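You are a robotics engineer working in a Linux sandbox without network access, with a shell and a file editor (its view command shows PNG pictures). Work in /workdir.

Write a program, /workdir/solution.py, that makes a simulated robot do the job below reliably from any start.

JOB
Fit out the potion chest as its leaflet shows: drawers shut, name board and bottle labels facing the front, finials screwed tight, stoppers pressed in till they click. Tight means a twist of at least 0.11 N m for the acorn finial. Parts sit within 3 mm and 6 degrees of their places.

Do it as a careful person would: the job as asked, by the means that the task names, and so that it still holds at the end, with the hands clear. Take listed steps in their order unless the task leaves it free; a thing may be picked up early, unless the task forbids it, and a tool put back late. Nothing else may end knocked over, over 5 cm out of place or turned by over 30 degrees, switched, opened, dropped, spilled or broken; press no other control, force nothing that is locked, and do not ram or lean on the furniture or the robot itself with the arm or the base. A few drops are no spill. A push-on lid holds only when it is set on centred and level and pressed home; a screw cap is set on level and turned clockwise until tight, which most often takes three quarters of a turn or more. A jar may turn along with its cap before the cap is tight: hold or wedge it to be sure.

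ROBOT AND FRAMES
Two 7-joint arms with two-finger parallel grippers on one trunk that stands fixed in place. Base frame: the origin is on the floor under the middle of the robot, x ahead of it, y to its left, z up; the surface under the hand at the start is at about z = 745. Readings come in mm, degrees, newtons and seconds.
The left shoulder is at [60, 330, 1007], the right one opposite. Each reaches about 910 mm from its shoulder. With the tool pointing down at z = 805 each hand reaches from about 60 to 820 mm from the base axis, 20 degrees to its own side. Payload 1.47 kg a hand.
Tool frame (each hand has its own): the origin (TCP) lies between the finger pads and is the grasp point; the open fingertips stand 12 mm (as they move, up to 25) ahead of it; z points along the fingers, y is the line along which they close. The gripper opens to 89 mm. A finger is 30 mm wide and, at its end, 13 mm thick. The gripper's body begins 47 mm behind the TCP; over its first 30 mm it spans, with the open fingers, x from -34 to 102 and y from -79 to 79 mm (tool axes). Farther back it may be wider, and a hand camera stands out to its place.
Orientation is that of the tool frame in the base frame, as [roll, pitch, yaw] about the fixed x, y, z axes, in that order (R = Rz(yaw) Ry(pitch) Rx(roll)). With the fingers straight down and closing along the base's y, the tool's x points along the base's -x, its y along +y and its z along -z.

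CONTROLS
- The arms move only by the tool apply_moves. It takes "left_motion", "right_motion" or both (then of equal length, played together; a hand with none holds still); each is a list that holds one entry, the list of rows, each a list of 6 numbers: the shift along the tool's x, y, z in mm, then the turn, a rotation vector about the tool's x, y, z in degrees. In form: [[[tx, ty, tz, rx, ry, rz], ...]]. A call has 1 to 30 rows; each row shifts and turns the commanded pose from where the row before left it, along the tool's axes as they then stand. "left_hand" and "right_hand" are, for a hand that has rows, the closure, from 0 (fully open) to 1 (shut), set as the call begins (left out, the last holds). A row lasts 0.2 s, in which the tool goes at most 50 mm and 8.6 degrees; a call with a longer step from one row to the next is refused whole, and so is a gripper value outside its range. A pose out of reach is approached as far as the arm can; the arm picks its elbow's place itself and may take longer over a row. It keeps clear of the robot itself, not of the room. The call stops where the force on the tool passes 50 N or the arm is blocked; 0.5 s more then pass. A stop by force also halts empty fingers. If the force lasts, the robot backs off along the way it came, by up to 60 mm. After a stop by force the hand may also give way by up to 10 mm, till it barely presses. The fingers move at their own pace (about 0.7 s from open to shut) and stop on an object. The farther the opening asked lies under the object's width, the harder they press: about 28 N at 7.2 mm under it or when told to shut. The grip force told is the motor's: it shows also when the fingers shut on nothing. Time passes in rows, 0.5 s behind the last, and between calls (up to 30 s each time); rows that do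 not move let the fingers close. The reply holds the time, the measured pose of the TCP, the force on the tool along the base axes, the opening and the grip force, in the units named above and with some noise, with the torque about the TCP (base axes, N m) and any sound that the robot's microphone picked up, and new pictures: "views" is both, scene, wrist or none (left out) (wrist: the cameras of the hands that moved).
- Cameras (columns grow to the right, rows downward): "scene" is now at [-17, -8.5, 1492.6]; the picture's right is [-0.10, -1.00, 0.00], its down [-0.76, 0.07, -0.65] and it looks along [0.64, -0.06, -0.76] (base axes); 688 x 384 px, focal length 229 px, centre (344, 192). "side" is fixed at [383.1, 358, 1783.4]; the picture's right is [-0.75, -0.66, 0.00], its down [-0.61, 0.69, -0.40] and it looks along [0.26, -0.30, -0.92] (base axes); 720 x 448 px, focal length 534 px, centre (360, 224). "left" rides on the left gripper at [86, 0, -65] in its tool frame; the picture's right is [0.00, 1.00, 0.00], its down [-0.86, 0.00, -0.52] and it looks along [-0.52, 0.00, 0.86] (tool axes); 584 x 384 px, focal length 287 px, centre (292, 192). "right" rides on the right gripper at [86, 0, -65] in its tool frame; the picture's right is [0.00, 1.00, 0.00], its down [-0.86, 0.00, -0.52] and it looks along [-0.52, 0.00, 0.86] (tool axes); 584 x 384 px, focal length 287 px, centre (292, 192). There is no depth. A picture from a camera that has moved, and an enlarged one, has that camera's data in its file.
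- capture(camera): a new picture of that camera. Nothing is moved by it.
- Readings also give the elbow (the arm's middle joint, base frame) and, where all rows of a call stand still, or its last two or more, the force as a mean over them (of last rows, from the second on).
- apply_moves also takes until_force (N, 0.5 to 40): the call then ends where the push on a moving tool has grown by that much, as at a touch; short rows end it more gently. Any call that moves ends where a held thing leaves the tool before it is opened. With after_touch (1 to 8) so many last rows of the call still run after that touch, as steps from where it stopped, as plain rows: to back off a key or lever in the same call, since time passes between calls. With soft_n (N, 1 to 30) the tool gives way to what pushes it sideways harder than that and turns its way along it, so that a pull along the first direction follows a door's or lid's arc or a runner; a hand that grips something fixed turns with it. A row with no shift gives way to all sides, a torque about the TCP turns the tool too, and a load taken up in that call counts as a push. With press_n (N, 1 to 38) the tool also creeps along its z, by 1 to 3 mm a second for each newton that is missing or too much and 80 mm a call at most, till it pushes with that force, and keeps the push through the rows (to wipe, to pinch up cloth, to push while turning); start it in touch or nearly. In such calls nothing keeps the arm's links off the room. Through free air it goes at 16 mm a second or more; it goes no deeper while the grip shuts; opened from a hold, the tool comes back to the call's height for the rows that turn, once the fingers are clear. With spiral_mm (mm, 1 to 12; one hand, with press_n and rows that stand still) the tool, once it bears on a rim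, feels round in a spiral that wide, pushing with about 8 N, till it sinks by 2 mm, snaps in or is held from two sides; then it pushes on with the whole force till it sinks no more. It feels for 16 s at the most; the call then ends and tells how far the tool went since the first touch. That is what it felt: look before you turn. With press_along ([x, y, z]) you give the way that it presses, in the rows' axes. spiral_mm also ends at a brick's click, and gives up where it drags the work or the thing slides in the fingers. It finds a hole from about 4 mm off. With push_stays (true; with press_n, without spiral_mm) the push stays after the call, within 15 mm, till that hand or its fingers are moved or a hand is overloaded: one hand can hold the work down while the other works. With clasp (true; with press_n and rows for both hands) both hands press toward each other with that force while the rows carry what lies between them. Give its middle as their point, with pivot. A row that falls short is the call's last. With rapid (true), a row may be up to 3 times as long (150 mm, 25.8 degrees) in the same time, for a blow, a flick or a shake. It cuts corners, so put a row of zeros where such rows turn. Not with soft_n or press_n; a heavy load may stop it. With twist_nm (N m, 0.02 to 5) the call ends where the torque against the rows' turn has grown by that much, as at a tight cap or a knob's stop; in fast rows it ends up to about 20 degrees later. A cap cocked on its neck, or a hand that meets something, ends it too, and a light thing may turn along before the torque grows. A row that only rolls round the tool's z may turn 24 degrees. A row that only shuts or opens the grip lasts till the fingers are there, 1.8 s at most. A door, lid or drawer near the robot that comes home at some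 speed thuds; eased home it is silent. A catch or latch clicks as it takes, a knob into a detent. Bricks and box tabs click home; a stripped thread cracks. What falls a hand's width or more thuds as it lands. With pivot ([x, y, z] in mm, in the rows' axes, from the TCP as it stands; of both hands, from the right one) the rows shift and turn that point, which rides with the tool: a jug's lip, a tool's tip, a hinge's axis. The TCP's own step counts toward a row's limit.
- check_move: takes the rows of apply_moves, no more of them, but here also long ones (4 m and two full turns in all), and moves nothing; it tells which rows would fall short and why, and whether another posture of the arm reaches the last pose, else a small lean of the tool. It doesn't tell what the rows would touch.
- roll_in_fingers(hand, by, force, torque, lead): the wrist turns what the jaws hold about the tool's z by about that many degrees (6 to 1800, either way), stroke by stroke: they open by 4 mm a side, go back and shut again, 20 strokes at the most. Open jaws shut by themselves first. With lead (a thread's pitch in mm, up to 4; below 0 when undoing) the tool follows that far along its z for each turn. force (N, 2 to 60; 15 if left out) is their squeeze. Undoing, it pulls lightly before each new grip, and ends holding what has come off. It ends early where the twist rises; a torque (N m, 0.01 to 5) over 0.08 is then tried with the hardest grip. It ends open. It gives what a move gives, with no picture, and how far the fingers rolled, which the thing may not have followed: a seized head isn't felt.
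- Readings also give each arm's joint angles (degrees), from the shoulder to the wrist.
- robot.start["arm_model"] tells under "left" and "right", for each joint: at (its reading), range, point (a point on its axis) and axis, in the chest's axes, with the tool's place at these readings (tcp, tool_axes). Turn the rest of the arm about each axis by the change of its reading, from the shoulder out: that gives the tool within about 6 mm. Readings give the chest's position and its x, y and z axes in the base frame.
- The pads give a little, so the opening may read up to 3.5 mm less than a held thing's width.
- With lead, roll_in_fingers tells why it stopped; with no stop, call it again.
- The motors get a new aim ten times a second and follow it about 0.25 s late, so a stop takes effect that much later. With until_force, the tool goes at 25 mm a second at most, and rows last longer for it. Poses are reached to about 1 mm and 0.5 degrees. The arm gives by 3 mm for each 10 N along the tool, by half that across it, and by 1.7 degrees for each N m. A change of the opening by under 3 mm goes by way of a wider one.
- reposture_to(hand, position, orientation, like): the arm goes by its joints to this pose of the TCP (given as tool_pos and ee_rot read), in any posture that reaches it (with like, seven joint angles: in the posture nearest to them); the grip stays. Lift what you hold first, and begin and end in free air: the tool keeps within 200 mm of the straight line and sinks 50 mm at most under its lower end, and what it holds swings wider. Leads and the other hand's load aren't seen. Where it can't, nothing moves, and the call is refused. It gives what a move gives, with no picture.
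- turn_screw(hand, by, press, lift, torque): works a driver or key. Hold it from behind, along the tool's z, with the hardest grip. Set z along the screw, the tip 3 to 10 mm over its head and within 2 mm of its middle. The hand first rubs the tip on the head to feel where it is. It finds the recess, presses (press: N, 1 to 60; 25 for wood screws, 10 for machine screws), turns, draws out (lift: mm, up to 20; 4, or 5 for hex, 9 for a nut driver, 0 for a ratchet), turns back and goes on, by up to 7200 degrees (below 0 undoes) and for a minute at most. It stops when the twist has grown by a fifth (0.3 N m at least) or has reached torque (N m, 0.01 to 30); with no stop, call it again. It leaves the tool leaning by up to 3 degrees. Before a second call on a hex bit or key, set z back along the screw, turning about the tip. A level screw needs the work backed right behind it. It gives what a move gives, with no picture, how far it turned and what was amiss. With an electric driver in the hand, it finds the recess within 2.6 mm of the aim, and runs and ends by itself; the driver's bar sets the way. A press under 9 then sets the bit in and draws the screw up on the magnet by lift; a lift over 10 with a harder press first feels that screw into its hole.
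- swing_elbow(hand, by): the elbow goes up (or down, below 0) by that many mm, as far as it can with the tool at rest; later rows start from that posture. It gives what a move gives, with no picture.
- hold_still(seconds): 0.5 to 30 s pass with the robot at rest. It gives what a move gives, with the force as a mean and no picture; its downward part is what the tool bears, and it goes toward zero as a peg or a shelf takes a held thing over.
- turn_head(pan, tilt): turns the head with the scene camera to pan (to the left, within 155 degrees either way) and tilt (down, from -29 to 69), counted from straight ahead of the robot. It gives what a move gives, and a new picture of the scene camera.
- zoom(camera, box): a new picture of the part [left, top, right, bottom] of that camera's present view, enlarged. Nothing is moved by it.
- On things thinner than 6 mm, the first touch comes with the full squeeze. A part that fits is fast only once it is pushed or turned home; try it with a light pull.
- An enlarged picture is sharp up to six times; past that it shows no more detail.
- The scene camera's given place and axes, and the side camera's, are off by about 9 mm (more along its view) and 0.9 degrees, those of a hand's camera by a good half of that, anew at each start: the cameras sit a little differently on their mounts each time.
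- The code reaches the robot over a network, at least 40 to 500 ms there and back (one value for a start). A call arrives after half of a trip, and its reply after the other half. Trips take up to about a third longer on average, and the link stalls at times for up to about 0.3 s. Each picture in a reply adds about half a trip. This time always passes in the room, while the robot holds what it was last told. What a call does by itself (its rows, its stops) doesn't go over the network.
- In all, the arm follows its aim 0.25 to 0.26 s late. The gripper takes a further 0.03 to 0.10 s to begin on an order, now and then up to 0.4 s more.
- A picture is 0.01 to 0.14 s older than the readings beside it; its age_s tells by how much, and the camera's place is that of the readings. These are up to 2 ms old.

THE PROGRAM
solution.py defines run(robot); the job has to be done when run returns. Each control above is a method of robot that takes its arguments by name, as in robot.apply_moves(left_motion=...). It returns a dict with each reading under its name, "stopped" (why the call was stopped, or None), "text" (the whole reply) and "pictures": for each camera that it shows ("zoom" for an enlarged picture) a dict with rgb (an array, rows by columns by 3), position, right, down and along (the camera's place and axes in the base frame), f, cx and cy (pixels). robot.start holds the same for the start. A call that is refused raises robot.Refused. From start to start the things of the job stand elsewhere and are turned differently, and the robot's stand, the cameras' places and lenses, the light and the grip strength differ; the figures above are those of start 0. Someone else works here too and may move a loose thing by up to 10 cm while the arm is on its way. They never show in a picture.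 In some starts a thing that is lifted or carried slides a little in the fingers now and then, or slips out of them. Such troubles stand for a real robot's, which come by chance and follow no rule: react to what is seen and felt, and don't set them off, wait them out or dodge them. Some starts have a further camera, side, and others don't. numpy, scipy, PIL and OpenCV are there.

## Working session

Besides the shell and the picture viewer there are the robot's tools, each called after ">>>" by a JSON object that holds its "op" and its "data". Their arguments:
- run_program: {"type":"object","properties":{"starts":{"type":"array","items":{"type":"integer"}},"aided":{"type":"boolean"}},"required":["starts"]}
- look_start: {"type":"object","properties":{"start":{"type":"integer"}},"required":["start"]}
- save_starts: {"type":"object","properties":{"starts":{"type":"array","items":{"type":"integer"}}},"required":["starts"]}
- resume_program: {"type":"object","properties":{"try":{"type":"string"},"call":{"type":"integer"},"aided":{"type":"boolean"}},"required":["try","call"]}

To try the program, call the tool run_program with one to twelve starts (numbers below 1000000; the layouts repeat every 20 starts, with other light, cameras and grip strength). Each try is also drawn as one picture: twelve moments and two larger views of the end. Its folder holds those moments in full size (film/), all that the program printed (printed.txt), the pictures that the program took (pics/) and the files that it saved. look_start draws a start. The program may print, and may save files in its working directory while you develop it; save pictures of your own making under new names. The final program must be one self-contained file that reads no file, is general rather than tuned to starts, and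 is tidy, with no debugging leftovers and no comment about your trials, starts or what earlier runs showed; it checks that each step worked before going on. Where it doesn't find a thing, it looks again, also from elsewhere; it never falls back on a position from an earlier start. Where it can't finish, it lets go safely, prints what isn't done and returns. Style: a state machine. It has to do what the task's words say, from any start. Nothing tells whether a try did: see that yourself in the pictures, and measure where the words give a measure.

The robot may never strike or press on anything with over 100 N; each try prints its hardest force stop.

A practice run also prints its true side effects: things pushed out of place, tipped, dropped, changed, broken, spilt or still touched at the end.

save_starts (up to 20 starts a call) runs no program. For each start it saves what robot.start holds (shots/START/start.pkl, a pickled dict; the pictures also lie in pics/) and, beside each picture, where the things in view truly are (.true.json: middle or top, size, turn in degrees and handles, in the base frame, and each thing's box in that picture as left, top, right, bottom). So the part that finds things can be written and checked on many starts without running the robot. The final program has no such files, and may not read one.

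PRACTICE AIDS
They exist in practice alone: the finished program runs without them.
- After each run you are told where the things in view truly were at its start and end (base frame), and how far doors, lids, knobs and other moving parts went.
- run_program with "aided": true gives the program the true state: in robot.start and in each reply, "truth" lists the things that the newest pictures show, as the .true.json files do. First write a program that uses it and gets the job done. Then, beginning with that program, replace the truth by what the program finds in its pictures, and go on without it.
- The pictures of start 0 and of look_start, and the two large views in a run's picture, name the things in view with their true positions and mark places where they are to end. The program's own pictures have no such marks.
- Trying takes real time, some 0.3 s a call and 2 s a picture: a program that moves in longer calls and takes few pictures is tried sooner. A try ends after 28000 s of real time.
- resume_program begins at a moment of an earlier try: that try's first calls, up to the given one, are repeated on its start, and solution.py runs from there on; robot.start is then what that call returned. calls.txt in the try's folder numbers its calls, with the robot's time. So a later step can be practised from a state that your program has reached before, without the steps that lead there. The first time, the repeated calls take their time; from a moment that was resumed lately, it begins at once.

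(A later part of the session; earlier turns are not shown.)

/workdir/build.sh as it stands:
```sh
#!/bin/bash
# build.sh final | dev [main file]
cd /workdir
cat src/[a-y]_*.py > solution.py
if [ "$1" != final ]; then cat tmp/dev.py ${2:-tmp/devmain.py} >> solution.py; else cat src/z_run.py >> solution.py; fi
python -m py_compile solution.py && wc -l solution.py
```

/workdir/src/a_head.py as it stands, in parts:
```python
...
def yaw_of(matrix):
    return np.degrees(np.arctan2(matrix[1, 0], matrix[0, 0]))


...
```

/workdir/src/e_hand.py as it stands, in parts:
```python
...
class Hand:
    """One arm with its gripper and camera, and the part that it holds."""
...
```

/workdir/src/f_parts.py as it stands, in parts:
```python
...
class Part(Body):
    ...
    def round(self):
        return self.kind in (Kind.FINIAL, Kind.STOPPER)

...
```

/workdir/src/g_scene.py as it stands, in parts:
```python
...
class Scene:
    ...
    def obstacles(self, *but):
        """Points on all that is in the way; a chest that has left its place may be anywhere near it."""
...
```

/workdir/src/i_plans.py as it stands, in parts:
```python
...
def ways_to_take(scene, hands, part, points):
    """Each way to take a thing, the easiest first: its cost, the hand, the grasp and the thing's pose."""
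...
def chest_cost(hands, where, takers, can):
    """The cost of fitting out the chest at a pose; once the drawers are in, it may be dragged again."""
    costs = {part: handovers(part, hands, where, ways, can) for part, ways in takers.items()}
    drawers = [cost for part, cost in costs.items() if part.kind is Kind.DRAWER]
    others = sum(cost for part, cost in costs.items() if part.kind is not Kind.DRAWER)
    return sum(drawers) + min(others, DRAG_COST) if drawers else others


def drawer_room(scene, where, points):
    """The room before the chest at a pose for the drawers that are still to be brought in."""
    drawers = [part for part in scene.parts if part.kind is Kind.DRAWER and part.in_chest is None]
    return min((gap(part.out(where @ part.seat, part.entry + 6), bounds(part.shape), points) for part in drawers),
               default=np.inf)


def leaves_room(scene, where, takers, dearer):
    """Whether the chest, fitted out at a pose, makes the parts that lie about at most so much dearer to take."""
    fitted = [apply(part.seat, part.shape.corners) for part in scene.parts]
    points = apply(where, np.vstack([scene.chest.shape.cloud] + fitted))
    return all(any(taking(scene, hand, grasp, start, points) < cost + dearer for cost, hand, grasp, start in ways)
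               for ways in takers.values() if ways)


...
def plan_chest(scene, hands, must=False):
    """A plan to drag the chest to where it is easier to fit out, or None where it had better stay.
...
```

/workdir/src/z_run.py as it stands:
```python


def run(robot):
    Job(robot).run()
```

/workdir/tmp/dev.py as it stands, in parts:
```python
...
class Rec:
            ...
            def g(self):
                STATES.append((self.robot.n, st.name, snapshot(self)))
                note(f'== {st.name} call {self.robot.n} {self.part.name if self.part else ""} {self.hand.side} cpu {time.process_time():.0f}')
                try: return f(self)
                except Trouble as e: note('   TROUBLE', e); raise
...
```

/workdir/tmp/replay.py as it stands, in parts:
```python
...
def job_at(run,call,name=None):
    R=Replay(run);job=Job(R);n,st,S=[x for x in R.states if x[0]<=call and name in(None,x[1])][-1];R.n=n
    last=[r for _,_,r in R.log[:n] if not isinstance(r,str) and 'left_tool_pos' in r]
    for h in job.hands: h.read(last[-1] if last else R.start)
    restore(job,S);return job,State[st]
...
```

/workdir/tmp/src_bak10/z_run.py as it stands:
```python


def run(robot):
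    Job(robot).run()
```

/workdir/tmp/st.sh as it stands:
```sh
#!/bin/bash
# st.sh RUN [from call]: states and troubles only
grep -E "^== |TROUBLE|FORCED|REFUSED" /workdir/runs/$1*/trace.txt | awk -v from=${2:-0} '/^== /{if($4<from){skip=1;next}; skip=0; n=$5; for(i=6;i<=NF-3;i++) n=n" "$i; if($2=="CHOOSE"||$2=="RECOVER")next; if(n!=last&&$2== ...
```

View /workdir/tmp/m.png

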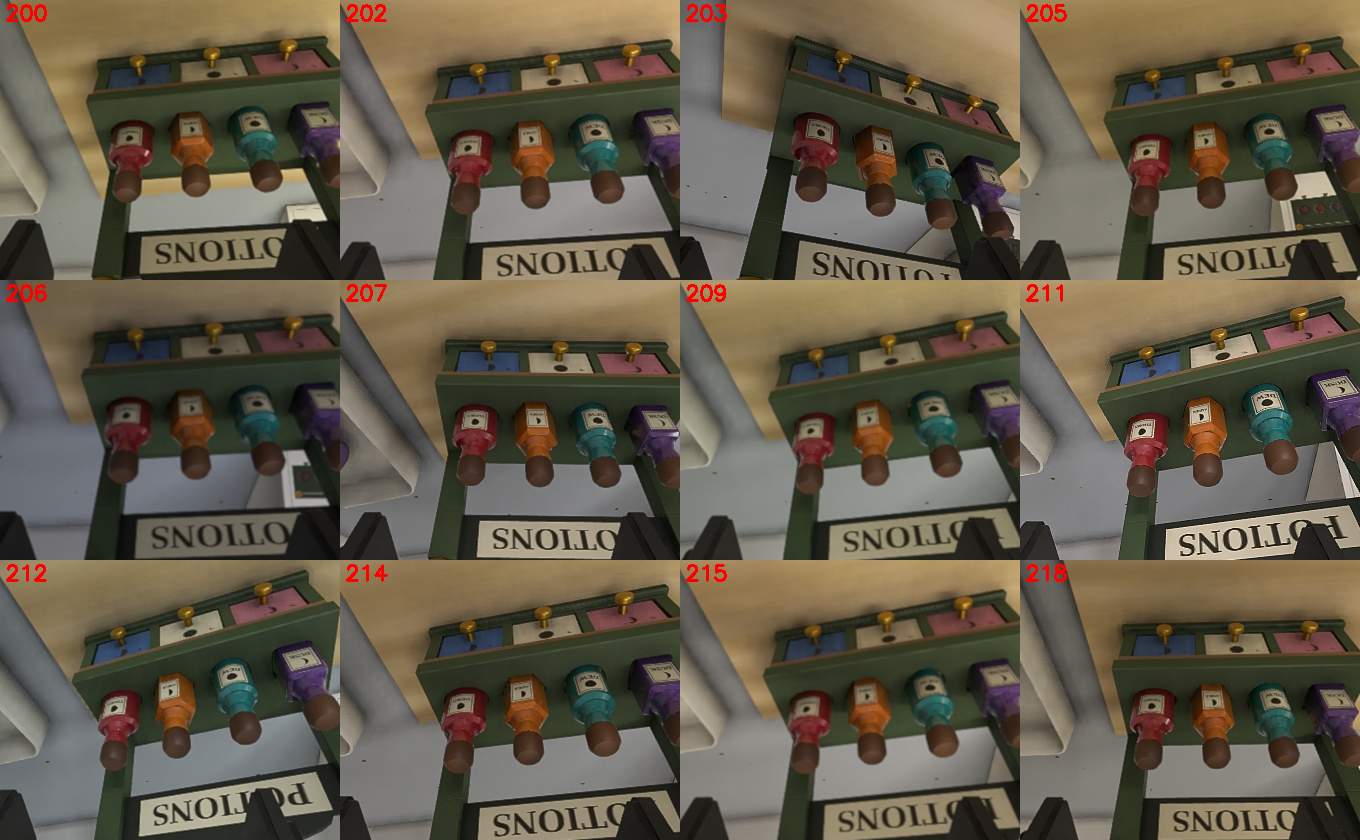

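>>> {"op": "run_program", "data": {"starts": [201,204,208,210,213,216,217,219,222,227,230,238]}}

```text
start 201: the program ran to its end; ended at 1253 s after 482 calls; force stops 0; side effects: none; picture: runs/044_start201/film.png
truly, at the start (base frame, mm): potion chest middle [514.0, -278.0, 854.0], turned -90.0 degrees; pink chest drawer middle [315.0, 18.0, 773.0], turned -90.0 degrees; cream chest drawer middle [315.0, -77.0, 773.0], turned -90.0 degrees; blue chest drawer middle [316.0, 113.0, 773.0], turned -90.0 degrees; potions name board middle [548.0, 12.0, 783.0], turned -90.0 degrees; purple potion bottle middle [448.0, 42.0, 789.0], turned -65.0 degrees; teal potion bottle middle [490.0, -37.0, 789.0], turned 173.0 degrees; orange potion bottle middle [489.0, 104.0, 789.0], turned -65.0 degrees; red potion bottle middle [407.0, -37.0, 789.0], turned -70.0 degrees; acorn finial middle [462.0, -111.0, 770.0], turned 153.0 degrees; acorn finial middle [517.0, -108.0, 770.0], turned 90.0 degrees; cork stopper middle [276.0, -187.0, 770.0], turned 90.0 degrees; cork stopper middle [276.0, -247.0, 770.0], turned 90.0 degrees; cork stopper middle [276.0, -307.0, 770.0], turned 90.0 degrees; cork stopper middle [275.0, -367.0, 770.0], turned 90.0 degrees; chest leaflet middle [724.0, 114.0, 878.0], turned -93.0 degrees
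truly, at the end (base frame, mm): potion chest middle [515.0, -277.0, 854.0], turned -90.0 degrees; pink chest drawer middle [507.0, -210.0, 789.0], turned -90.0 degrees; cream chest drawer middle [507.0, -276.0, 789.0], turned -90.0 degrees; blue chest drawer middle [507.0, -343.0, 789.0], turned -90.0 degrees; potions name board middle [553.0, -277.0, 931.0], turned -90.0 degrees; purple potion bottle middle [501.0, -202.0, 853.0], turned -90.0 degrees; teal potion bottle middle [501.0, -251.0, 853.0], turned -91.0 degrees; orange potion bottle middle [501.0, -301.0, 853.0], turned -89.0 degrees; red potion bottle middle [501.0, -351.0, 853.0], turned -91.0 degrees; acorn finial middle [554.0, -179.0, 961.0], turned 126.0 degrees; acorn finial middle [553.0, -374.0, 961.0], turned -84.0 degrees; cork stopper middle [501.0, -202.0, 892.0], turned -120.0 degrees; cork stopper middle [501.0, -301.0, 892.0], turned -132.0 degrees; cork stopper middle [501.0, -251.0, 892.0], turned -151.0 degrees; cork stopper middle [501.0, -351.0, 892.0], turned -134.0 degrees; half moon middle [372.0, 503.0, 751.0], turned -65.0 degrees
the chest is fitted out

start 204: the program ran to its end; ended at 1227 s after 486 calls; force stops 0; side effects: none; picture: runs/044_start204/film.png
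truly, at the start (base frame, mm): potion chest middle [564.0, -203.0, 854.0], turned -89.0 degrees; pink chest drawer middle [360.0, 89.0, 773.0], turned -89.0 degrees; cream chest drawer middle [362.0, -6.0, 773.0], turned -89.0 degrees; blue chest drawer middle [359.0, 184.0, 773.0], turned -89.0 degrees; potions name board middle [593.0, 87.0, 783.0], turned -89.0 degrees; purple potion bottle middle [493.0, 116.0, 789.0], turned -64.0 degrees; teal potion bottle middle [518.0, 46.0, 789.0], turned -119.0 degrees; orange potion bottle middle [517.0, 186.0, 789.0], turned -104.0 degrees; red potion bottle middle [456.0, 48.0, 789.0], turned 29.0 degrees; acorn finial middle [489.0, -34.0, 770.0], turned 91.0 degrees; acorn finial middle [551.0, -26.0, 770.0], turned -79.0 degrees; cork stopper middle [325.0, -116.0, 770.0], turned 91.0 degrees; cork stopper middle [326.0, -176.0, 770.0], turned 91.0 degrees; cork stopper middle [327.0, -236.0, 770.0], turned 91.0 degrees; cork stopper middle [327.0, -296.0, 770.0], turned 91.0 degrees; folded green t-shirt middle [457.0, 405.0, 776.0], turned -89.0 degrees
truly, at the end (base frame, mm): potion chest middle [567.0, -202.0, 854.0], turned -89.0 degrees; pink chest drawer middle [557.0, -136.0, 789.0], turned -89.0 degrees; cream chest drawer middle [559.0, -202.0, 789.0], turned -89.0 degrees; blue chest drawer middle [560.0, -269.0, 789.0], turned -89.0 degrees; potions name board middle [606.0, -202.0, 931.0], turned -89.0 degrees; purple potion bottle middle [552.0, -127.0, 853.0], turned -89.0 degrees; teal potion bottle middle [552.0, -177.0, 853.0], turned -91.0 degrees; orange potion bottle middle [553.0, -227.0, 853.0], turned -88.0 degrees; red potion bottle middle [554.0, -277.0, 853.0], turned -89.0 degrees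; acorn finial middle [603.0, -104.0, 961.0], turned 66.0 degrees; acorn finial middle [607.0, -299.0, 961.0], turned -84.0 degrees; cork stopper middle [552.0, -177.0, 892.0], turned -148.0 degrees; cork stopper middle [552.0, -127.0, 892.0], turned -122.0 degrees; cork stopper middle [553.0, -227.0, 892.0], turned -135.0 degrees; cork stopper middle [554.0, -277.0, 892.0], turned -95.0 degrees; purple t-shirt middle [481.0, -538.0, 783.0]
grasp: the left finial is not between the fingers
lift: the red bottle's stopper slipped out of the fingers
the chest is fitted out

start 208: the program ran to its end; ended at 1275 s after 494 calls; force stops 0; side effects: none; picture: runs/044_start208/film.png
truly, at the start (base frame, mm): potion chest middle [520.0, -80.0, 854.0], turned -90.0 degrees; pink chest drawer middle [319.0, 215.0, 773.0], turned -90.0 degrees; cream chest drawer middle [319.0, 120.0, 773.0], turned -90.0 degrees; blue chest drawer middle [319.0, 310.0, 773.0], turned -90.0 degrees; potions name board middle [552.0, 210.0, 783.0], turned -90.0 degrees; purple potion bottle middle [452.0, 240.0, 789.0], turned -65.0 degrees; teal potion bottle middle [477.0, 170.0, 789.0], turned -120.0 degrees; orange potion bottle middle [477.0, 310.0, 789.0], turned -105.0 degrees; red potion bottle middle [406.0, 172.0, 789.0], turned 50.0 degrees; acorn finial middle [447.0, 90.0, 770.0], turned 90.0 degrees; acorn finial middle [509.0, 82.0, 770.0], turned 140.0 degrees; cork stopper middle [282.0, 10.0, 770.0], turned 90.0 degrees; cork stopper middle [282.0, -50.0, 770.0], turned 90.0 degrees; cork stopper middle [282.0, -110.0, 770.0], turned 90.0 degrees; cork stopper middle [282.0, -170.0, 770.0], turned 90.0 degrees; chest project board middle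 [417.0, 60.0, 755.0], turned -90.0 degrees
truly, at the end (base frame, mm): potion chest middle [520.0, -80.0, 854.0], turned -90.0 degrees; pink chest drawer middle [511.0, -13.0, 789.0], turned -90.0 degrees; cream chest drawer middle [511.0, -79.0, 789.0], turned -90.0 degrees; blue chest drawer middle [511.0, -146.0, 789.0], turned -90.0 degrees; potions name board middle [558.0, -80.0, 931.0], turned -90.0 degrees; purple potion bottle middle [506.0, -5.0, 853.0], turned -91.0 degrees; teal potion bottle middle [505.0, -54.0, 853.0], turned -89.0 degrees; orange potion bottle middle [505.0, -105.0, 853.0], turned -89.0 degrees; red potion bottle middle [505.0, -155.0, 853.0], turned -91.0 degrees; acorn finial middle [558.0, 18.0, 961.0], turned 92.0 degrees; acorn finial middle [558.0, -177.0, 961.0], turned 83.0 degrees; cork stopper middle [505.0, -155.0, 892.0], turned 154.0 degrees; cork stopper middle [505.0, -105.0, 892.0], turned -159.0 degrees; cork stopper middle [505.0, -54.0, 892.0], turned -22.0 degrees; cork stopper middle [506.0, -5.0, 892.0], turned 10.0 degrees; folded green t-shirt middle [407.0, 505.0, 776.0], turned -89.0 degrees
lift: the red bottle's stopper slipped out of the fingers
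the chest is fitted out

start 210: the program ran to its end; ended at 1392 s after 532 calls; force stops 0; side effects: none; picture: runs/044_start210/film.png
truly, at the start (base frame, mm): potion chest middle [675.0, -92.0, 854.0], turned -92.0 degrees; pink chest drawer middle [482.0, 208.0, 773.0], turned -92.0 degrees; cream chest drawer middle [480.0, 113.0, 773.0], turned -92.0 degrees; blue chest drawer middle [485.0, 303.0, 773.0], turned -92.0 degrees; potions name board middle [715.0, 197.0, 783.0], turned -92.0 degrees; purple potion bottle middle [615.0, 230.0, 789.0], turned -67.0 degrees; teal potion bottle middle [639.0, 159.0, 789.0], turned -122.0 degrees; orange potion bottle middle [656.0, 312.0, 789.0], turned -57.0 degrees; red potion bottle middle [573.0, 151.0, 789.0], turned -72.0 degrees; acorn finial middle [606.0, 80.0, 770.0], turned 88.0 degrees; acorn finial middle [681.0, 78.0, 770.0], turned 88.0 degrees; cork stopper middle [439.0, 4.0, 770.0], turned 88.0 degrees; cork stopper middle [438.0, -56.0, 770.0], turned 88.0 degrees; cork stopper middle [436.0, -116.0, 770.0], turned 88.0 degrees; cork stopper middle [435.0, -176.0, 770.0], turned 88.0 degrees; chest project board middle [576.0, 51.0, 755.0], turned -92.0 degrees
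truly, at the end (base frame, mm): potion chest middle [590.0, -108.0, 854.0], turned -94.0 degrees; pink chest drawer middle [586.0, -42.0, 789.0], turned -94.0 degrees; cream chest drawer middle [581.0, -107.0, 789.0], turned -94.0 degrees; blue chest drawer middle [576.0, -174.0, 789.0], turned -94.0 degrees; potions name board middle [627.0, -110.0, 931.0], turned -94.0 degrees; purple potion bottle middle [581.0, -33.0, 853.0], turned -94.0 degrees; teal potion bottle middle [577.0, -82.0, 853.0], turned -94.0 degrees; orange potion bottle middle [573.0, -132.0, 853.0], turned -96.0 degrees; red potion bottle middle [570.0, -181.0, 853.0], turned -95.0 degrees; acorn finial middle [635.0, -13.0, 961.0], turned 80.0 degrees; acorn finial middle [620.0, -208.0, 961.0], turned 153.0 degrees; cork stopper middle [570.0, -181.0, 892.0], turned -151.0 degrees; cork stopper middle [577.0, -82.0, 892.0], turned -130.0 degrees; cork stopper middle [573.0, -132.0, 892.0], turned -147.0 degrees; cork stopper middle [581.0, -33.0, 892.0], turned -138.0 degrees; folded green t-shirt middle [557.0, 506.0, 776.0], turned -89.0 degrees
the chest is fitted out

start 213: the program ran to its end; ended at 1399 s after 485 calls; force stops 0; side effects: none; picture: runs/044_start213/film.png
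truly, at the start (base frame, mm): potion chest middle [574.0, -241.0, 854.0], turned -88.0 degrees; pink chest drawer middle [365.0, 48.0, 773.0], turned -88.0 degrees; cream chest drawer middle [368.0, -47.0, 773.0], turned -88.0 degrees; blue chest drawer middle [362.0, 143.0, 773.0], turned -88.0 degrees; potions name board middle [598.0, 50.0, 783.0], turned -88.0 degrees; purple potion bottle middle [505.0, 92.0, 789.0], turned -20.0 degrees; teal potion bottle middle [524.0, 8.0, 789.0], turned -118.0 degrees; orange potion bottle middle [520.0, 148.0, 789.0], turned -103.0 degrees; red potion bottle middle [459.0, -4.0, 789.0], turned -68.0 degrees; acorn finial middle [492.0, -88.0, 770.0], turned -25.0 degrees; acorn finial middle [571.0, -71.0, 770.0], turned 92.0 degrees; cork stopper middle [333.0, -158.0, 770.0], turned 92.0 degrees; cork stopper middle [335.0, -218.0, 770.0], turned 92.0 degrees; cork stopper middle [336.0, -278.0, 770.0], turned 92.0 degrees; cork stopper middle [338.0, -338.0, 770.0], turned 92.0 degrees; folded green t-shirt middle [457.0, 355.0, 776.0], turned -89.0 degrees
truly, at the end (base frame, mm): potion chest middle [575.0, -240.0, 854.0], turned -88.0 degrees; pink chest drawer middle [564.0, -175.0, 789.0], turned -88.0 degrees; cream chest drawer middle [567.0, -241.0, 789.0], turned -88.0 degrees; blue chest drawer middle [568.0, -306.0, 789.0], turned -88.0 degrees; potions name board middle [613.0, -239.0, 931.0], turned -88.0 degrees; purple potion bottle middle [558.0, -166.0, 853.0], turned -89.0 degrees; teal potion bottle middle [560.0, -215.0, 853.0], turned -89.0 degrees; orange potion bottle middle [561.0, -265.0, 853.0], turned -88.0 degrees; red potion bottle middle [563.0, -315.0, 853.0], turned -89.0 degrees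; acorn finial middle [610.0, -142.0, 961.0], turned 41.0 degrees; acorn finial middle [616.0, -336.0, 961.0], turned -79.0 degrees; cork stopper middle [558.0, -166.0, 892.0], turned -126.0 degrees; cork stopper middle [560.0, -215.0, 892.0], turned -132.0 degrees; cork stopper middle [561.0, -265.0, 892.0], turned -129.0 degrees; cork stopper middle [563.0, -315.0, 892.0], turned -104.0 degrees; sign letter a middle [337.0, 547.0, 751.0], turned -70.0 degrees
the chest is fitted out

start 216: the program ran to its end; ended at 1259 s after 493 calls; force stops 0; side effects: none; picture: runs/044_start216/film.png
truly, at the start (base frame, mm): potion chest middle [526.0, -155.0, 854.0], turned -90.0 degrees; pink chest drawer middle [324.0, 139.0, 773.0], turned -90.0 degrees; cream chest drawer middle [325.0, 44.0, 773.0], turned -90.0 degrees; blue chest drawer middle [324.0, 234.0, 773.0], turned -90.0 degrees; potions name board middle [557.0, 135.0, 783.0], turned -90.0 degrees; purple potion bottle middle [457.0, 165.0, 789.0], turned -65.0 degrees; teal potion bottle middle [482.0, 95.0, 789.0], turned -120.0 degrees; orange potion bottle middle [482.0, 235.0, 789.0], turned -105.0 degrees; red potion bottle middle [417.0, 85.0, 789.0], turned -70.0 degrees; acorn finial middle [454.0, -2.0, 770.0], turned 152.0 degrees; acorn finial middle [527.0, 15.0, 770.0], turned 90.0 degrees; cork stopper middle [287.0, -66.0, 770.0], turned 90.0 degrees; cork stopper middle [288.0, -126.0, 770.0], turned 90.0 degrees; cork stopper middle [288.0, -186.0, 770.0], turned 90.0 degrees; cork stopper middle [288.0, -246.0, 770.0], turned 90.0 degrees; chest project board middle [422.0, -15.0, 755.0], turned -90.0 degrees
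truly, at the end (base frame, mm): potion chest middle [527.0, -154.0, 854.0], turned -89.0 degrees; pink chest drawer middle [517.0, -89.0, 789.0], turned -89.0 degrees; cream chest drawer middle [518.0, -155.0, 789.0], turned -89.0 degrees; blue chest drawer middle [520.0, -221.0, 789.0], turned -89.0 degrees; potions name board middle [565.0, -154.0, 931.0], turned -89.0 degrees; purple potion bottle middle [512.0, -80.0, 853.0], turned -89.0 degrees; teal potion bottle middle [512.0, -129.0, 853.0], turned -90.0 degrees; orange potion bottle middle [513.0, -180.0, 853.0], turned -89.0 degrees; red potion bottle middle [514.0, -229.0, 853.0], turned -90.0 degrees; acorn finial middle [563.0, -56.0, 961.0], turned 120.0 degrees; acorn finial middle [567.0, -251.0, 961.0], turned 32.0 degrees; cork stopper middle [513.0, -180.0, 892.0], turned -137.0 degrees; cork stopper middle [514.0, -229.0, 892.0], turned -139.0 degrees; cork stopper middle [512.0, -80.0, 892.0], turned -9.0 degrees; cork stopper middle [512.0, -129.0, 892.0], turned -125.0 degrees; purple t-shirt middle [431.0, -488.0, 783.0]
the chest is fitted out

start 217: the program ran to its end; ended at 1397 s after 520 calls; force stops 0; side effects: none; picture: runs/044_start217/film.png
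truly, at the start (base frame, mm): potion chest middle [518.0, -90.0, 854.0], turned -89.0 degrees; pink chest drawer middle [315.0, 203.0, 773.0], turned -89.0 degrees; cream chest drawer middle [315.0, 108.0, 773.0], turned -89.0 degrees; blue chest drawer middle [314.0, 298.0, 773.0], turned -89.0 degrees; potions name board middle [547.0, 200.0, 783.0], turned -89.0 degrees; purple potion bottle middle [447.0, 229.0, 789.0], turned -64.0 degrees; teal potion bottle middle [478.0, 179.0, 789.0], turned -21.0 degrees; orange potion bottle middle [482.0, 283.0, 789.0], turned 124.0 degrees; red potion bottle middle [408.0, 148.0, 789.0], turned -69.0 degrees; acorn finial middle [459.0, 74.0, 770.0], turned 151.0 degrees; acorn finial middle [518.0, 80.0, 770.0], turned 91.0 degrees; cork stopper middle [279.0, -3.0, 770.0], turned 91.0 degrees; cork stopper middle [280.0, -63.0, 770.0], turned 91.0 degrees; cork stopper middle [280.0, -123.0, 770.0], turned 91.0 degrees; cork stopper middle [281.0, -183.0, 770.0], turned 91.0 degrees; chest project board middle [413.0, 49.0, 755.0], turned -89.0 degrees
truly, at the end (base frame, mm): potion chest middle [517.0, -91.0, 854.0], turned -90.0 degrees; pink chest drawer middle [508.0, -24.0, 789.0], turned -90.0 degrees; cream chest drawer middle [509.0, -91.0, 789.0], turned -90.0 degrees; blue chest drawer middle [509.0, -157.0, 789.0], turned -90.0 degrees; potions name board middle [556.0, -90.0, 931.0], turned -90.0 degrees; purple potion bottle middle [503.0, -16.0, 853.0], turned -91.0 degrees; teal potion bottle middle [503.0, -65.0, 853.0], turned -90.0 degrees; orange potion bottle middle [503.0, -115.0, 853.0], turned -90.0 degrees; red potion bottle middle [503.0, -165.0, 853.0], turned -90.0 degrees; acorn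 finial middle [555.0, 7.0, 961.0], turned -174.0 degrees; acorn finial middle [556.0, -188.0, 961.0], turned 68.0 degrees; cork stopper middle [503.0, -165.0, 892.0], turned -161.0 degrees; cork stopper middle [503.0, -115.0, 892.0], turned -167.0 degrees; cork stopper middle [503.0, -65.0, 892.0], turned -1.0 degrees; cork stopper middle [503.0, -16.0, 892.0], turned -9.0 degrees; folded green t-shirt middle [407.0, 505.0, 776.0], turned -89.0 degrees
grasp: the fingers did not shut on the left finial as they should
lift: the right finial slipped out of the fingers
the chest is fitted out

start 219: the program ran to its end; ended at 1262 s after 489 calls; force stops 0; side effects: none; picture: runs/044_start219/film.png
truly, at the start (base frame, mm): potion chest middle [522.0, -202.0, 854.0], turned -89.0 degrees; pink chest drawer middle [315.0, 88.0, 773.0], turned -89.0 degrees; cream chest drawer middle [317.0, -7.0, 773.0], turned -89.0 degrees; blue chest drawer middle [334.0, 191.0, 773.0], turned 4.0 degrees; potions name board middle [547.0, 88.0, 783.0], turned -89.0 degrees; purple potion bottle middle [447.0, 116.0, 789.0], turned -64.0 degrees; teal potion bottle middle [473.0, 47.0, 789.0], turned -119.0 degrees; orange potion bottle middle [478.0, 194.0, 789.0], turned 165.0 degrees; red potion bottle middle [409.0, 35.0, 789.0], turned -69.0 degrees; acorn finial middle [445.0, -34.0, 770.0], turned 91.0 degrees; acorn finial middle [524.0, -42.0, 770.0], turned -89.0 degrees; cork stopper middle [282.0, -118.0, 770.0], turned 91.0 degrees; cork stopper middle [283.0, -178.0, 770.0], turned 91.0 degrees; cork stopper middle [285.0, -238.0, 770.0], turned 91.0 degrees; cork stopper middle [286.0, -298.0, 770.0], turned 91.0 degrees; chest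 leaflet middle [733.0, 125.0, 878.0], turned -90.0 degrees
truly, at the end (base frame, mm): potion chest middle [512.0, -220.0, 854.0], turned -90.0 degrees; pink chest drawer middle [504.0, -153.0, 789.0], turned -90.0 degrees; cream chest drawer middle [503.0, -220.0, 789.0], turned -90.0 degrees; blue chest drawer middle [503.0, -286.0, 789.0], turned -90.0 degrees; potions name board middle [550.0, -220.0, 931.0], turned -90.0 degrees; purple potion bottle middle [497.0, -144.0, 853.0], turned -90.0 degrees; teal potion bottle middle [497.0, -195.0, 853.0], turned -91.0 degrees; orange potion bottle middle [497.0, -245.0, 853.0], turned -91.0 degrees; red potion bottle middle [497.0, -294.0, 853.0], turned -91.0 degrees; acorn finial middle [550.0, -122.0, 961.0], turned 83.0 degrees; acorn finial middle [549.0, -317.0, 961.0], turned -131.0 degrees; cork stopper middle [497.0, -195.0, 892.0], turned -152.0 degrees; cork stopper middle [497.0, -294.0, 892.0], turned -134.0 degrees; cork stopper middle [497.0, -144.0, 892.0], turned -120.0 degrees; cork stopper middle [497.0, -245.0, 892.0], turned -125.0 degrees; purple t-shirt middle [431.0, -538.0, 783.0]
the chest is fitted out

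start 222: the program ran to its end; ended at 1368 s after 494 calls; force stops 0; side effects: none; picture: runs/044_start222/film.png
truly, at the start (base frame, mm): potion chest middle [517.0, -213.0, 854.0], turned 116.0 degrees; pink chest drawer middle [302.0, 90.0, 773.0], turned -90.0 degrees; cream chest drawer middle [302.0, -5.0, 773.0], turned -90.0 degrees; blue chest drawer middle [302.0, 185.0, 773.0], turned -90.0 degrees; potions name board middle [534.0, 86.0, 783.0], turned -90.0 degrees; purple potion bottle middle [442.0, 123.0, 789.0], turned -15.0 degrees; teal potion bottle middle [459.0, 45.0, 789.0], turned -120.0 degrees; orange potion bottle middle [459.0, 185.0, 789.0], turned -105.0 degrees; red potion bottle middle [394.0, 35.0, 789.0], turned -70.0 degrees; acorn finial middle [429.0, -35.0, 770.0], turned 90.0 degrees; acorn finial middle [504.0, -34.0, 770.0], turned 90.0 degrees; cork stopper middle [264.0, -115.0, 770.0], turned 90.0 degrees; cork stopper middle [264.0, -175.0, 770.0], turned 90.0 degrees; cork stopper middle [264.0, -235.0, 770.0], turned 90.0 degrees; cork stopper middle [264.0, -295.0, 770.0], turned 90.0 degrees; chest project board middle [399.0, -65.0, 755.0], turned -90.0 degrees
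truly, at the end (base frame, mm): potion chest middle [507.0, -203.0, 854.0], turned -93.0 degrees; pink chest drawer middle [502.0, -136.0, 789.0], turned -93.0 degrees; cream chest drawer middle [499.0, -202.0, 789.0], turned -93.0 degrees; blue chest drawer middle [496.0, -268.0, 789.0], turned -93.0 degrees; potions name board middle [546.0, -204.0, 931.0], turned -93.0 degrees; purple potion bottle middle [497.0, -128.0, 853.0], turned -94.0 degrees; teal potion bottle middle [494.0, -177.0, 853.0], turned -93.0 degrees; orange potion bottle middle [492.0, -227.0, 853.0], turned -91.0 degrees; red potion bottle middle [490.0, -276.0, 853.0], turned -93.0 degrees; acorn finial middle [550.0, -107.0, 961.0], turned 82.0 degrees; acorn finial middle [541.0, -302.0, 961.0], turned 36.0 degrees; cork stopper middle [497.0, -128.0, 892.0], turned -165.0 degrees; cork stopper middle [494.0, -177.0, 892.0], turned -132.0 degrees; cork stopper middle [492.0, -227.0, 892.0], turned -170.0 degrees; cork stopper middle [490.0, -276.0, 892.0], turned -144.0 degrees; purple t-shirt middle [431.0, -538.0, 783.0]
lift: the left finial slipped out of the fingers
lift: the purple bottle slipped out of the fingers
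the chest is fitted out

start 227: the program ran to its end; ended at 1331 s after 509 calls; force stops 0; side effects: none; picture: runs/044_start227/film.png
truly, at the start (base frame, mm): potion chest middle [571.0, -238.0, 854.0], turned 163.0 degrees; pink chest drawer middle [378.0, 42.0, 773.0], turned -92.0 degrees; cream chest drawer middle [376.0, -67.0, 773.0], turned 104.0 degrees; blue chest drawer middle [394.0, 123.0, 773.0], turned -76.0 degrees; potions name board middle [611.0, 29.0, 783.0], turned -92.0 degrees; purple potion bottle middle [512.0, 63.0, 789.0], turned -67.0 degrees; teal potion bottle middle [534.0, -8.0, 789.0], turned -122.0 degrees; orange potion bottle middle [539.0, 132.0, 789.0], turned -107.0 degrees; red potion bottle middle [469.0, -16.0, 789.0], turned -72.0 degrees; acorn finial middle [511.0, -79.0, 770.0], turned 126.0 degrees; acorn finial middle [576.0, -90.0, 770.0], turned 88.0 degrees; cork stopper middle [333.0, -161.0, 770.0], turned 88.0 degrees; cork stopper middle [331.0, -221.0, 770.0], turned 88.0 degrees; cork stopper middle [329.0, -281.0, 770.0], turned 88.0 degrees; cork stopper middle [327.0, -341.0, 770.0], turned 88.0 degrees; chest project board middle [470.0, -116.0, 755.0], turned -92.0 degrees
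truly, at the end (base frame, mm): potion chest middle [542.0, -259.0, 854.0], turned -108.0 degrees; pink chest drawer middle [554.0, -194.0, 789.0], turned -108.0 degrees; cream chest drawer middle [533.0, -257.0, 789.0], turned -107.0 degrees; blue chest drawer middle [513.0, -319.0, 789.0], turned -108.0 degrees; potions name board middle [577.0, -271.0, 931.0], turned -108.0 degrees; purple potion bottle middle [551.0, -183.0, 853.0], turned -108.0 degrees; teal potion bottle middle [535.0, -231.0, 853.0], turned -109.0 degrees; orange potion bottle middle [520.0, -279.0, 853.0], turned -107.0 degrees; red potion bottle middle [505.0, -325.0, 853.0], turned -109.0 degrees; acorn finial middle [608.0, -178.0, 961.0], turned 110.0 degrees; acorn finial middle [548.0, -364.0, 961.0], turned 69.0 degrees; cork stopper middle [535.0, -231.0, 892.0], turned -160.0 degrees; cork stopper middle [551.0, -183.0, 892.0], turned -153.0 degrees; cork stopper middle [520.0, -279.0, 892.0], turned -132.0 degrees; cork stopper middle [505.0, -325.0, 892.0], turned -129.0 degrees; sign letter a middle [337.0, 547.0, 751.0], turned -70.0 degrees
the chest is fitted out

start 230: the program ran to its end; ended at 1405 s after 528 calls; force stops 0; side effects: none; picture: runs/044_start230/film.png
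truly, at the start (base frame, mm): potion chest middle [675.0, -92.0, 854.0], turned -92.0 degrees; pink chest drawer middle [482.0, 208.0, 773.0], turned -92.0 degrees; cream chest drawer middle [480.0, 113.0, 773.0], turned -92.0 degrees; blue chest drawer middle [485.0, 303.0, 773.0], turned -92.0 degrees; potions name board middle [715.0, 197.0, 783.0], turned -92.0 degrees; purple potion bottle middle [615.0, 230.0, 789.0], turned -67.0 degrees; teal potion bottle middle [639.0, 159.0, 789.0], turned -122.0 degrees; orange potion bottle middle [656.0, 312.0, 789.0], turned -57.0 degrees; red potion bottle middle [573.0, 151.0, 789.0], turned -72.0 degrees; acorn finial middle [606.0, 80.0, 770.0], turned 88.0 degrees; acorn finial middle [681.0, 78.0, 770.0], turned 88.0 degrees; cork stopper middle [439.0, 4.0, 770.0], turned 88.0 degrees; cork stopper middle [438.0, -56.0, 770.0], turned 88.0 degrees; cork stopper middle [436.0, -116.0, 770.0], turned 88.0 degrees; cork stopper middle [435.0, -176.0, 770.0], turned 88.0 degrees; chest project board middle [576.0, 51.0, 755.0], turned -92.0 degrees
truly, at the end (base frame, mm): potion chest middle [586.0, -109.0, 854.0], turned -93.0 degrees; pink chest drawer middle [581.0, -42.0, 789.0], turned -93.0 degrees; cream chest drawer middle [578.0, -109.0, 789.0], turned -93.0 degrees; blue chest drawer middle [574.0, -174.0, 789.0], turned -93.0 degrees; potions name board middle [624.0, -111.0, 931.0], turned -93.0 degrees; purple potion bottle middle [576.0, -34.0, 853.0], turned -93.0 degrees; teal potion bottle middle [573.0, -83.0, 853.0], turned -91.0 degrees; orange potion bottle middle [571.0, -133.0, 853.0], turned -95.0 degrees; red potion bottle middle [568.0, -183.0, 853.0], turned -95.0 degrees;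 acorn finial middle [630.0, -13.0, 961.0], turned 78.0 degrees; acorn finial middle [619.0, -208.0, 961.0], turned 148.0 degrees; cork stopper middle [568.0, -183.0, 892.0], turned -148.0 degrees; cork stopper middle [571.0, -133.0, 892.0], turned -139.0 degrees; cork stopper middle [573.0, -83.0, 892.0], turned -153.0 degrees; cork stopper middle [576.0, -34.0, 892.0], turned -135.0 degrees; folded green t-shirt middle [557.0, 506.0, 776.0], turned -89.0 degrees
approach: the cream drawer is not where it was
the chest is fitted out

start 238: the program ran to its end; ended at 933 s after 381 calls; force stops 0; side effects: none; picture: runs/044_start238/film.png
truly, at the start (base frame, mm): potion chest middle [622.0, -79.0, 854.0], turned 161.0 degrees; pink chest drawer middle [429.0, 199.0, 773.0], turned -91.0 degrees; cream chest drawer middle [428.0, 104.0, 773.0], turned -91.0 degrees; blue chest drawer middle [429.0, 294.0, 773.0], turned -91.0 degrees; potions name board middle [661.0, 192.0, 783.0], turned -91.0 degrees; purple potion bottle middle [561.0, 223.0, 789.0], turned -66.0 degrees; teal potion bottle middle [586.0, 153.0, 789.0], turned -121.0 degrees; orange potion bottle middle [587.0, 293.0, 789.0], turned -106.0 degrees; red potion bottle middle [521.0, 143.0, 789.0], turned -71.0 degrees; acorn finial middle [575.0, 57.0, 770.0], turned -147.0 degrees; acorn finial middle [644.0, 62.0, 770.0], turned 86.0 degrees; cork stopper middle [389.0, -6.0, 770.0], turned 89.0 degrees; cork stopper middle [389.0, -66.0, 770.0], turned 89.0 degrees; cork stopper middle [388.0, -126.0, 770.0], turned 89.0 degrees; cork stopper middle [387.0, -186.0, 770.0], turned 89.0 degrees; chest project board middle [525.0, 43.0, 755.0], turned -91.0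 degrees
truly, at the end (base frame, mm): potion chest middle [621.0, -84.0, 854.0], turned 162.0 degrees; pink chest drawer middle [429.0, 199.0, 773.0], turned -91.0 degrees; cream chest drawer middle [624.0, -75.0, 789.0], turned 161.0 degrees; blue chest drawer middle [484.0, 43.0, 773.0], turned -91.0 degrees; potions name board middle [661.0, 192.0, 783.0], turned -91.0 degrees; purple potion bottle middle [561.0, 223.0, 789.0], turned -66.0 degrees; teal potion bottle middle [586.0, 153.0, 789.0], turned -121.0 degrees; orange potion bottle middle [587.0, 293.0, 789.0], turned -106.0 degrees; red potion bottle middle [521.0, 143.0, 789.0], turned -71.0 degrees; acorn finial middle [575.0, 57.0, 770.0], turned -147.0 degrees; acorn finial middle [646.0, 68.0, 770.0], turned 86.0 degrees; cork stopper middle [389.0, -6.0, 770.0], turned 89.0 degrees; cork stopper middle [389.0, -66.0, 770.0], turned 89.0 degrees; cork stopper middle [388.0, -126.0, 770.0], turned 89.0 degrees; cork stopper middle [387.0, -186.0, 770.0], turned 89.0 degrees; folded green t-shirt middle [507.0, 505.0, 776.0], turned -89.0 degrees
align: the cream drawer met something on its way to the chest
align: the cream drawer met something on its way to the chest
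align: the cream drawer met something on its way to the chest
align: the cream drawer met something on its way to the chest
align: the cream drawer met something on its way to the chest
align: the blue drawer met something on its way to the chest
align: the blue drawer met something on its way to the chest
align: the blue drawer met something on its way to the chest
align: the blue drawer met something on its way to the chest
align: the blue drawer met something on its way to the chest
align: the blue drawer met something on its way to the chest
align: the blue drawer met something on its way to the chest
align: the blue drawer met something on its way to the chest
align: the blue drawer met something on its way to the chest
align: the blue drawer met something on its way to the chest
align: the blue drawer met something on its way to the chest
align: the blue drawer met something on its way to the chest
align: the blue drawer met something on its way to the chest
align: the blue drawer met something on its way to the chest
not done: pink drawer, blue drawer, name board, left finial, right finial, purple bottle, teal bottle, orange bottle, red bottle, purple bottle's stopper, teal bottle's stopper, orange bottle's stopper, red bottle's stopper
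```

View /workdir/runs/044_start238/film.png

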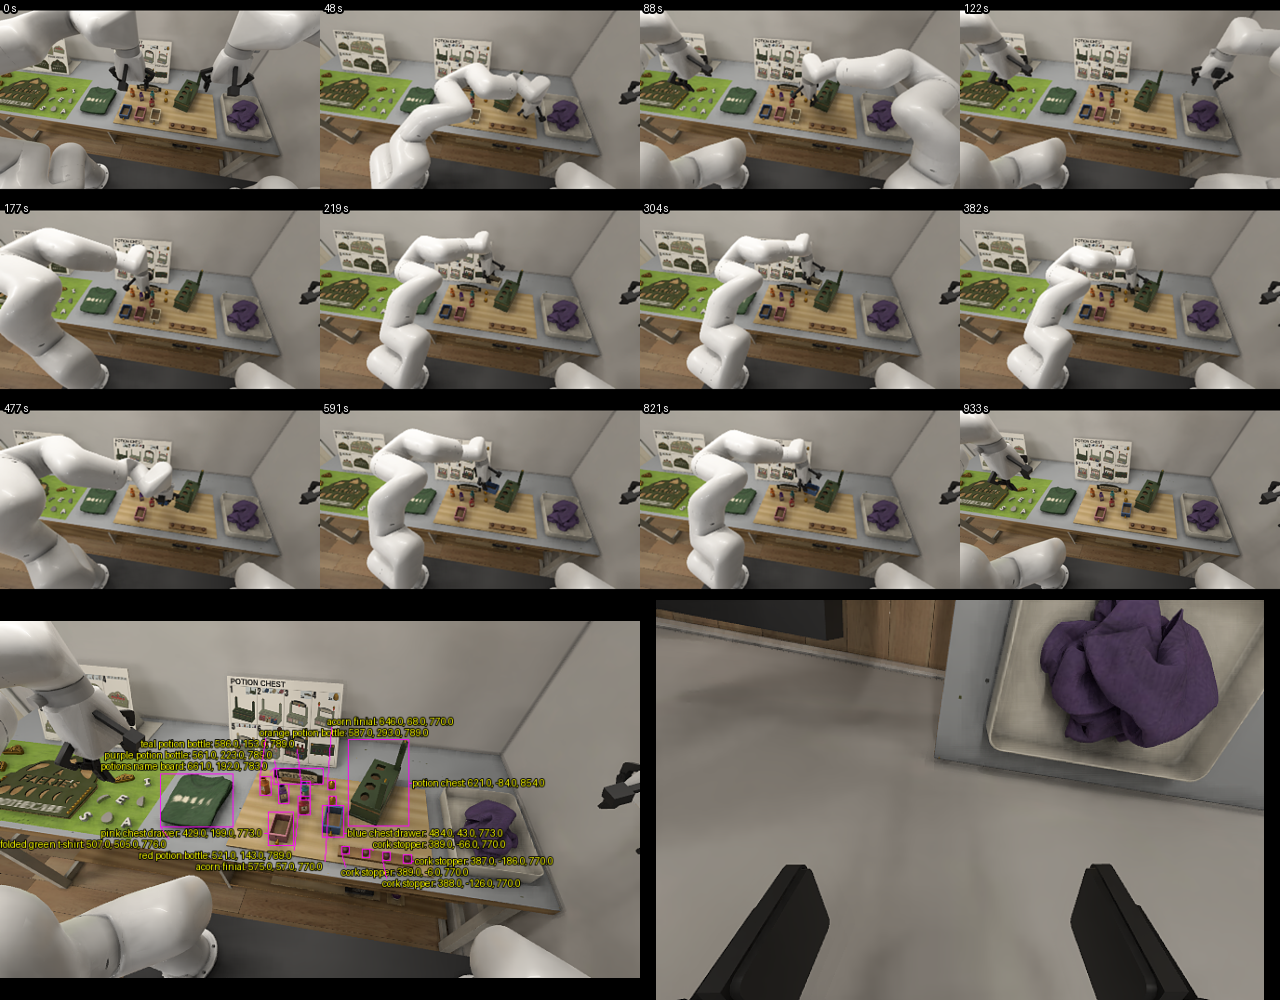

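```bash
cd /workdir; ./build.sh dev; cat tmp/devmain.py
```

```text
2353 solution.py
def dev_main(robot):
    Job(robot).run()
```

>>> {"op": "run_program", "data": {"starts": [238], "aided": true}}

```text
start 238: the program ran to its end; ended at 359 s after 131 calls; force stops 0; side effects: none; picture: runs/045_start238/film.png
truly, at the start (base frame, mm): potion chest middle [622.0, -79.0, 854.0], turned 161.0 degrees; pink chest drawer middle [429.0, 199.0, 773.0], turned -91.0 degrees; cream chest drawer middle [428.0, 104.0, 773.0], turned -91.0 degrees; blue chest drawer middle [429.0, 294.0, 773.0], turned -91.0 degrees; potions name board middle [661.0, 192.0, 783.0], turned -91.0 degrees; purple potion bottle middle [561.0, 223.0, 789.0], turned -66.0 degrees; teal potion bottle middle [586.0, 153.0, 789.0], turned -121.0 degrees; orange potion bottle middle [587.0, 293.0, 789.0], turned -106.0 degrees; red potion bottle middle [521.0, 143.0, 789.0], turned -71.0 degrees; acorn finial middle [575.0, 57.0, 770.0], turned -147.0 degrees; acorn finial middle [644.0, 62.0, 770.0], turned 86.0 degrees; cork stopper middle [389.0, -6.0, 770.0], turned 89.0 degrees; cork stopper middle [389.0, -66.0, 770.0], turned 89.0 degrees; cork stopper middle [388.0, -126.0, 770.0], turned 89.0 degrees; cork stopper middle [387.0, -186.0, 770.0], turned 89.0 degrees; chest project board middle [525.0, 43.0, 755.0], turned -91.0 degrees
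truly, at the end (base frame, mm): potion chest middle [622.0, -79.0, 854.0], turned 161.0 degrees; pink chest drawer middle [429.0, 199.0, 773.0], turned -91.0 degrees; cream chest drawer middle [625.0, -71.0, 789.0], turned 161.0 degrees; blue chest drawer middle [485.0, 64.0, 773.0], turned -91.0 degrees; potions name board middle [661.0, 192.0, 783.0], turned -91.0 degrees; purple potion bottle middle [561.0, 223.0, 789.0], turned -66.0 degrees; teal potion bottle middle [586.0, 153.0, 789.0], turned -121.0 degrees; orange potion bottle middle [587.0, 293.0, 789.0], turned -106.0 degrees; red potion bottle middle [464.0, -16.0, 789.0], turned -71.0 degrees; acorn finial middle [575.0, 57.0, 770.0], turned -147.0 degrees; acorn finial middle [645.0, 66.0, 770.0], turned 86.0 degrees; cork stopper middle [389.0, -6.0, 770.0], turned 89.0 degrees; cork stopper middle [389.0, -66.0, 770.0], turned 89.0 degrees; cork stopper middle [388.0, -126.0, 770.0], turned 89.0 degrees; cork stopper middle [387.0, -186.0, 770.0], turned 89.0 degrees; folded green t-shirt middle [507.0, 505.0, 776.0], turned -89.0 degrees
align: the cream drawer met something on its way to the chest
there is no way to fit the pink drawer
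not done: pink drawer, blue drawer, name board, left finial, right finial, purple bottle, teal bottle, orange bottle, red bottle, purple bottle's stopper, teal bottle's stopper, orange bottle's stopper, red bottle's stopper
real 326 cpu 75 sim 359 calls 131
```

```bash
cd /workdir/tmp; ./st.sh 045_start238; cat > t61.py <<'EOF'
from replay import *
job,st=job_at('045_start238',60,'CHOOSE')
R=job.robot
print([(n,s) for n,s,_ in R.states[:14]])
n=[n for n,s,_ in R.states if s=='CHOOSE'][1]
job,st=job_at('045_start238',n,'CHOOSE')
scene,hands=job.scene,job.hands
print('board',scene.board.where[:3,3],yaw_of(scene.board.where))
for p in [scene.chest]+scene.parts: print(p.name,p.seen,p.middle,round(yaw_of(p.where)))
chest=scene.chest;riders=[]
points=scene.obstacles(chest)
loose=scene.parts
takers={part: ways_to_take(scene, hands, part, scene.obstacles(chest, *riders, *loose[:index + 1])) for index, part in enumerate(loose)}
print({p.name:len(w) for p,w in takers.items()})
print('room',drawer_room(scene,chest.where,points),leaves_room(scene,chest.where,takers,1.1),chest_cost(hands,chest.where,takers,Hand.reaches))
print('ways chest',[(round(c,2),h.side,g.tool[:3,3],round(g.lean),round(g.width)) for c,h,g,_ in ways_to_take(scene,hands,chest,points)])
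t=time.time();print(plan_chest(scene,hands),time.time()-t)
EOF
python t61.py | cut -c1-900
```

```text
SUR CAL CAL 
[cream drawer] APP52l GRA LIF ALI <TROUBLE the cream drawer met something on its way to the chest> ALI INS SHU CHE 
[blue drawer] APP92l GRA LIF SET 
[red bottle] APP110l GRA LIF SET GIV FIN 
[(0, 'SURVEY'), (27, 'CALIBRATE'), (37, 'CHOOSE'), (37, 'CALIBRATE'), (52, 'CHOOSE'), (52, 'APPROACH'), (58, 'GRASP'), (62, 'LIFT'), (64, 'ALIGN'), (68, 'RECOVER'), (70, 'CHOOSE'), (70, 'ALIGN'), (75, 'INSERT'), (80, 'SHUT')]
board [524.37  43.5  754.11] -90.53101104702365
chest True [622.74 -80.79 854.65] 161
pink drawer True [427.64 199.02 773.11] -90
cream drawer True [426.79 103.57 773.12] -90
blue drawer True [428.7  294.62 773.1 ] -91
name board True [ 598.   -115.07  783.03] 166
left finial True [644.69  61.12 770.61] -5
right finial True [575.09  55.93 770.61] -12
purple bottle True [561.39 222.94 789.13] -65
teal bottle True [585.95 152.44 789.12] -120
orange bottle True [587.18 293.27 789.13] -105
red bottle True [520.45 142.78 789.13] -71
purple bottle's stopper True [ 380.31 -129.19  769.93] 1
teal bottle's stopper True [ 379.97 -189.97  769.93] 0
orange bottle's stopper True [387.96 -67.41 769.91] 5
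red bottle's stopper True [388.35  -6.99 769.91] 3
{'pink drawer': 4, 'cream drawer': 4, 'blue drawer': 2, 'name board': 46, 'left finial': 22, 'right finial': 24, 'purple bottle': 13, 'teal bottle': 11, 'orange bottle': 8, 'red bottle': 20, "purple bottle's stopper": 23, "teal bottle's stopper": 23, "orange bottle's stopper": 23, "red bottle's stopper": 23}
room 0.0 False inf
ways chest [(np.float64(0.02), 'right', array([ 95.5 ,  39.  , 160.96]), 0, 18), (np.float64(0.05), 'right', array([ 95.5 ,  39.  , 160.94]), 0, 21), (np.float64(0.11), 'right', array([ 91.63,  39.  , 155.45]), 15, 18), (np.float64(0.15), 'right', array([ 95.5 ,  35.13, 155.43]), 15, 21), (np.float64(0.19), 'right', array([ 95.5 ,  39.  , 160.96]), 0, 18), (np.float64(0.21), 'left', array([ 99.37,  39.  , 155.45]), 15, 18), (np.float64(0.22), 'left', array([ 95.5 ,  39.  , 160.96]), 0, 18), (np.float64(0.22), 'right', array([ 99.37,  39.  , 155.45]), 15, 18), (np.float64(0.23), 'right', array([ 99.37,  39.  , 155.45]), 15, 18), (np.float64(0.24), 'left', array([ 95.5 ,  35.13, 155.43]), 15, 21), (np.float64(0.26), 'right', array([ 95.5 ,  42.87, 155.43]), 15, 21), (np.float64(0.28), 'left', array([ 95.5 ,  39.  , 160.94]), 0, 21), (np.float64(0.29), 'right', array([ 95.5 ,  39.  , 160.94
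None 4.431130647659302
```

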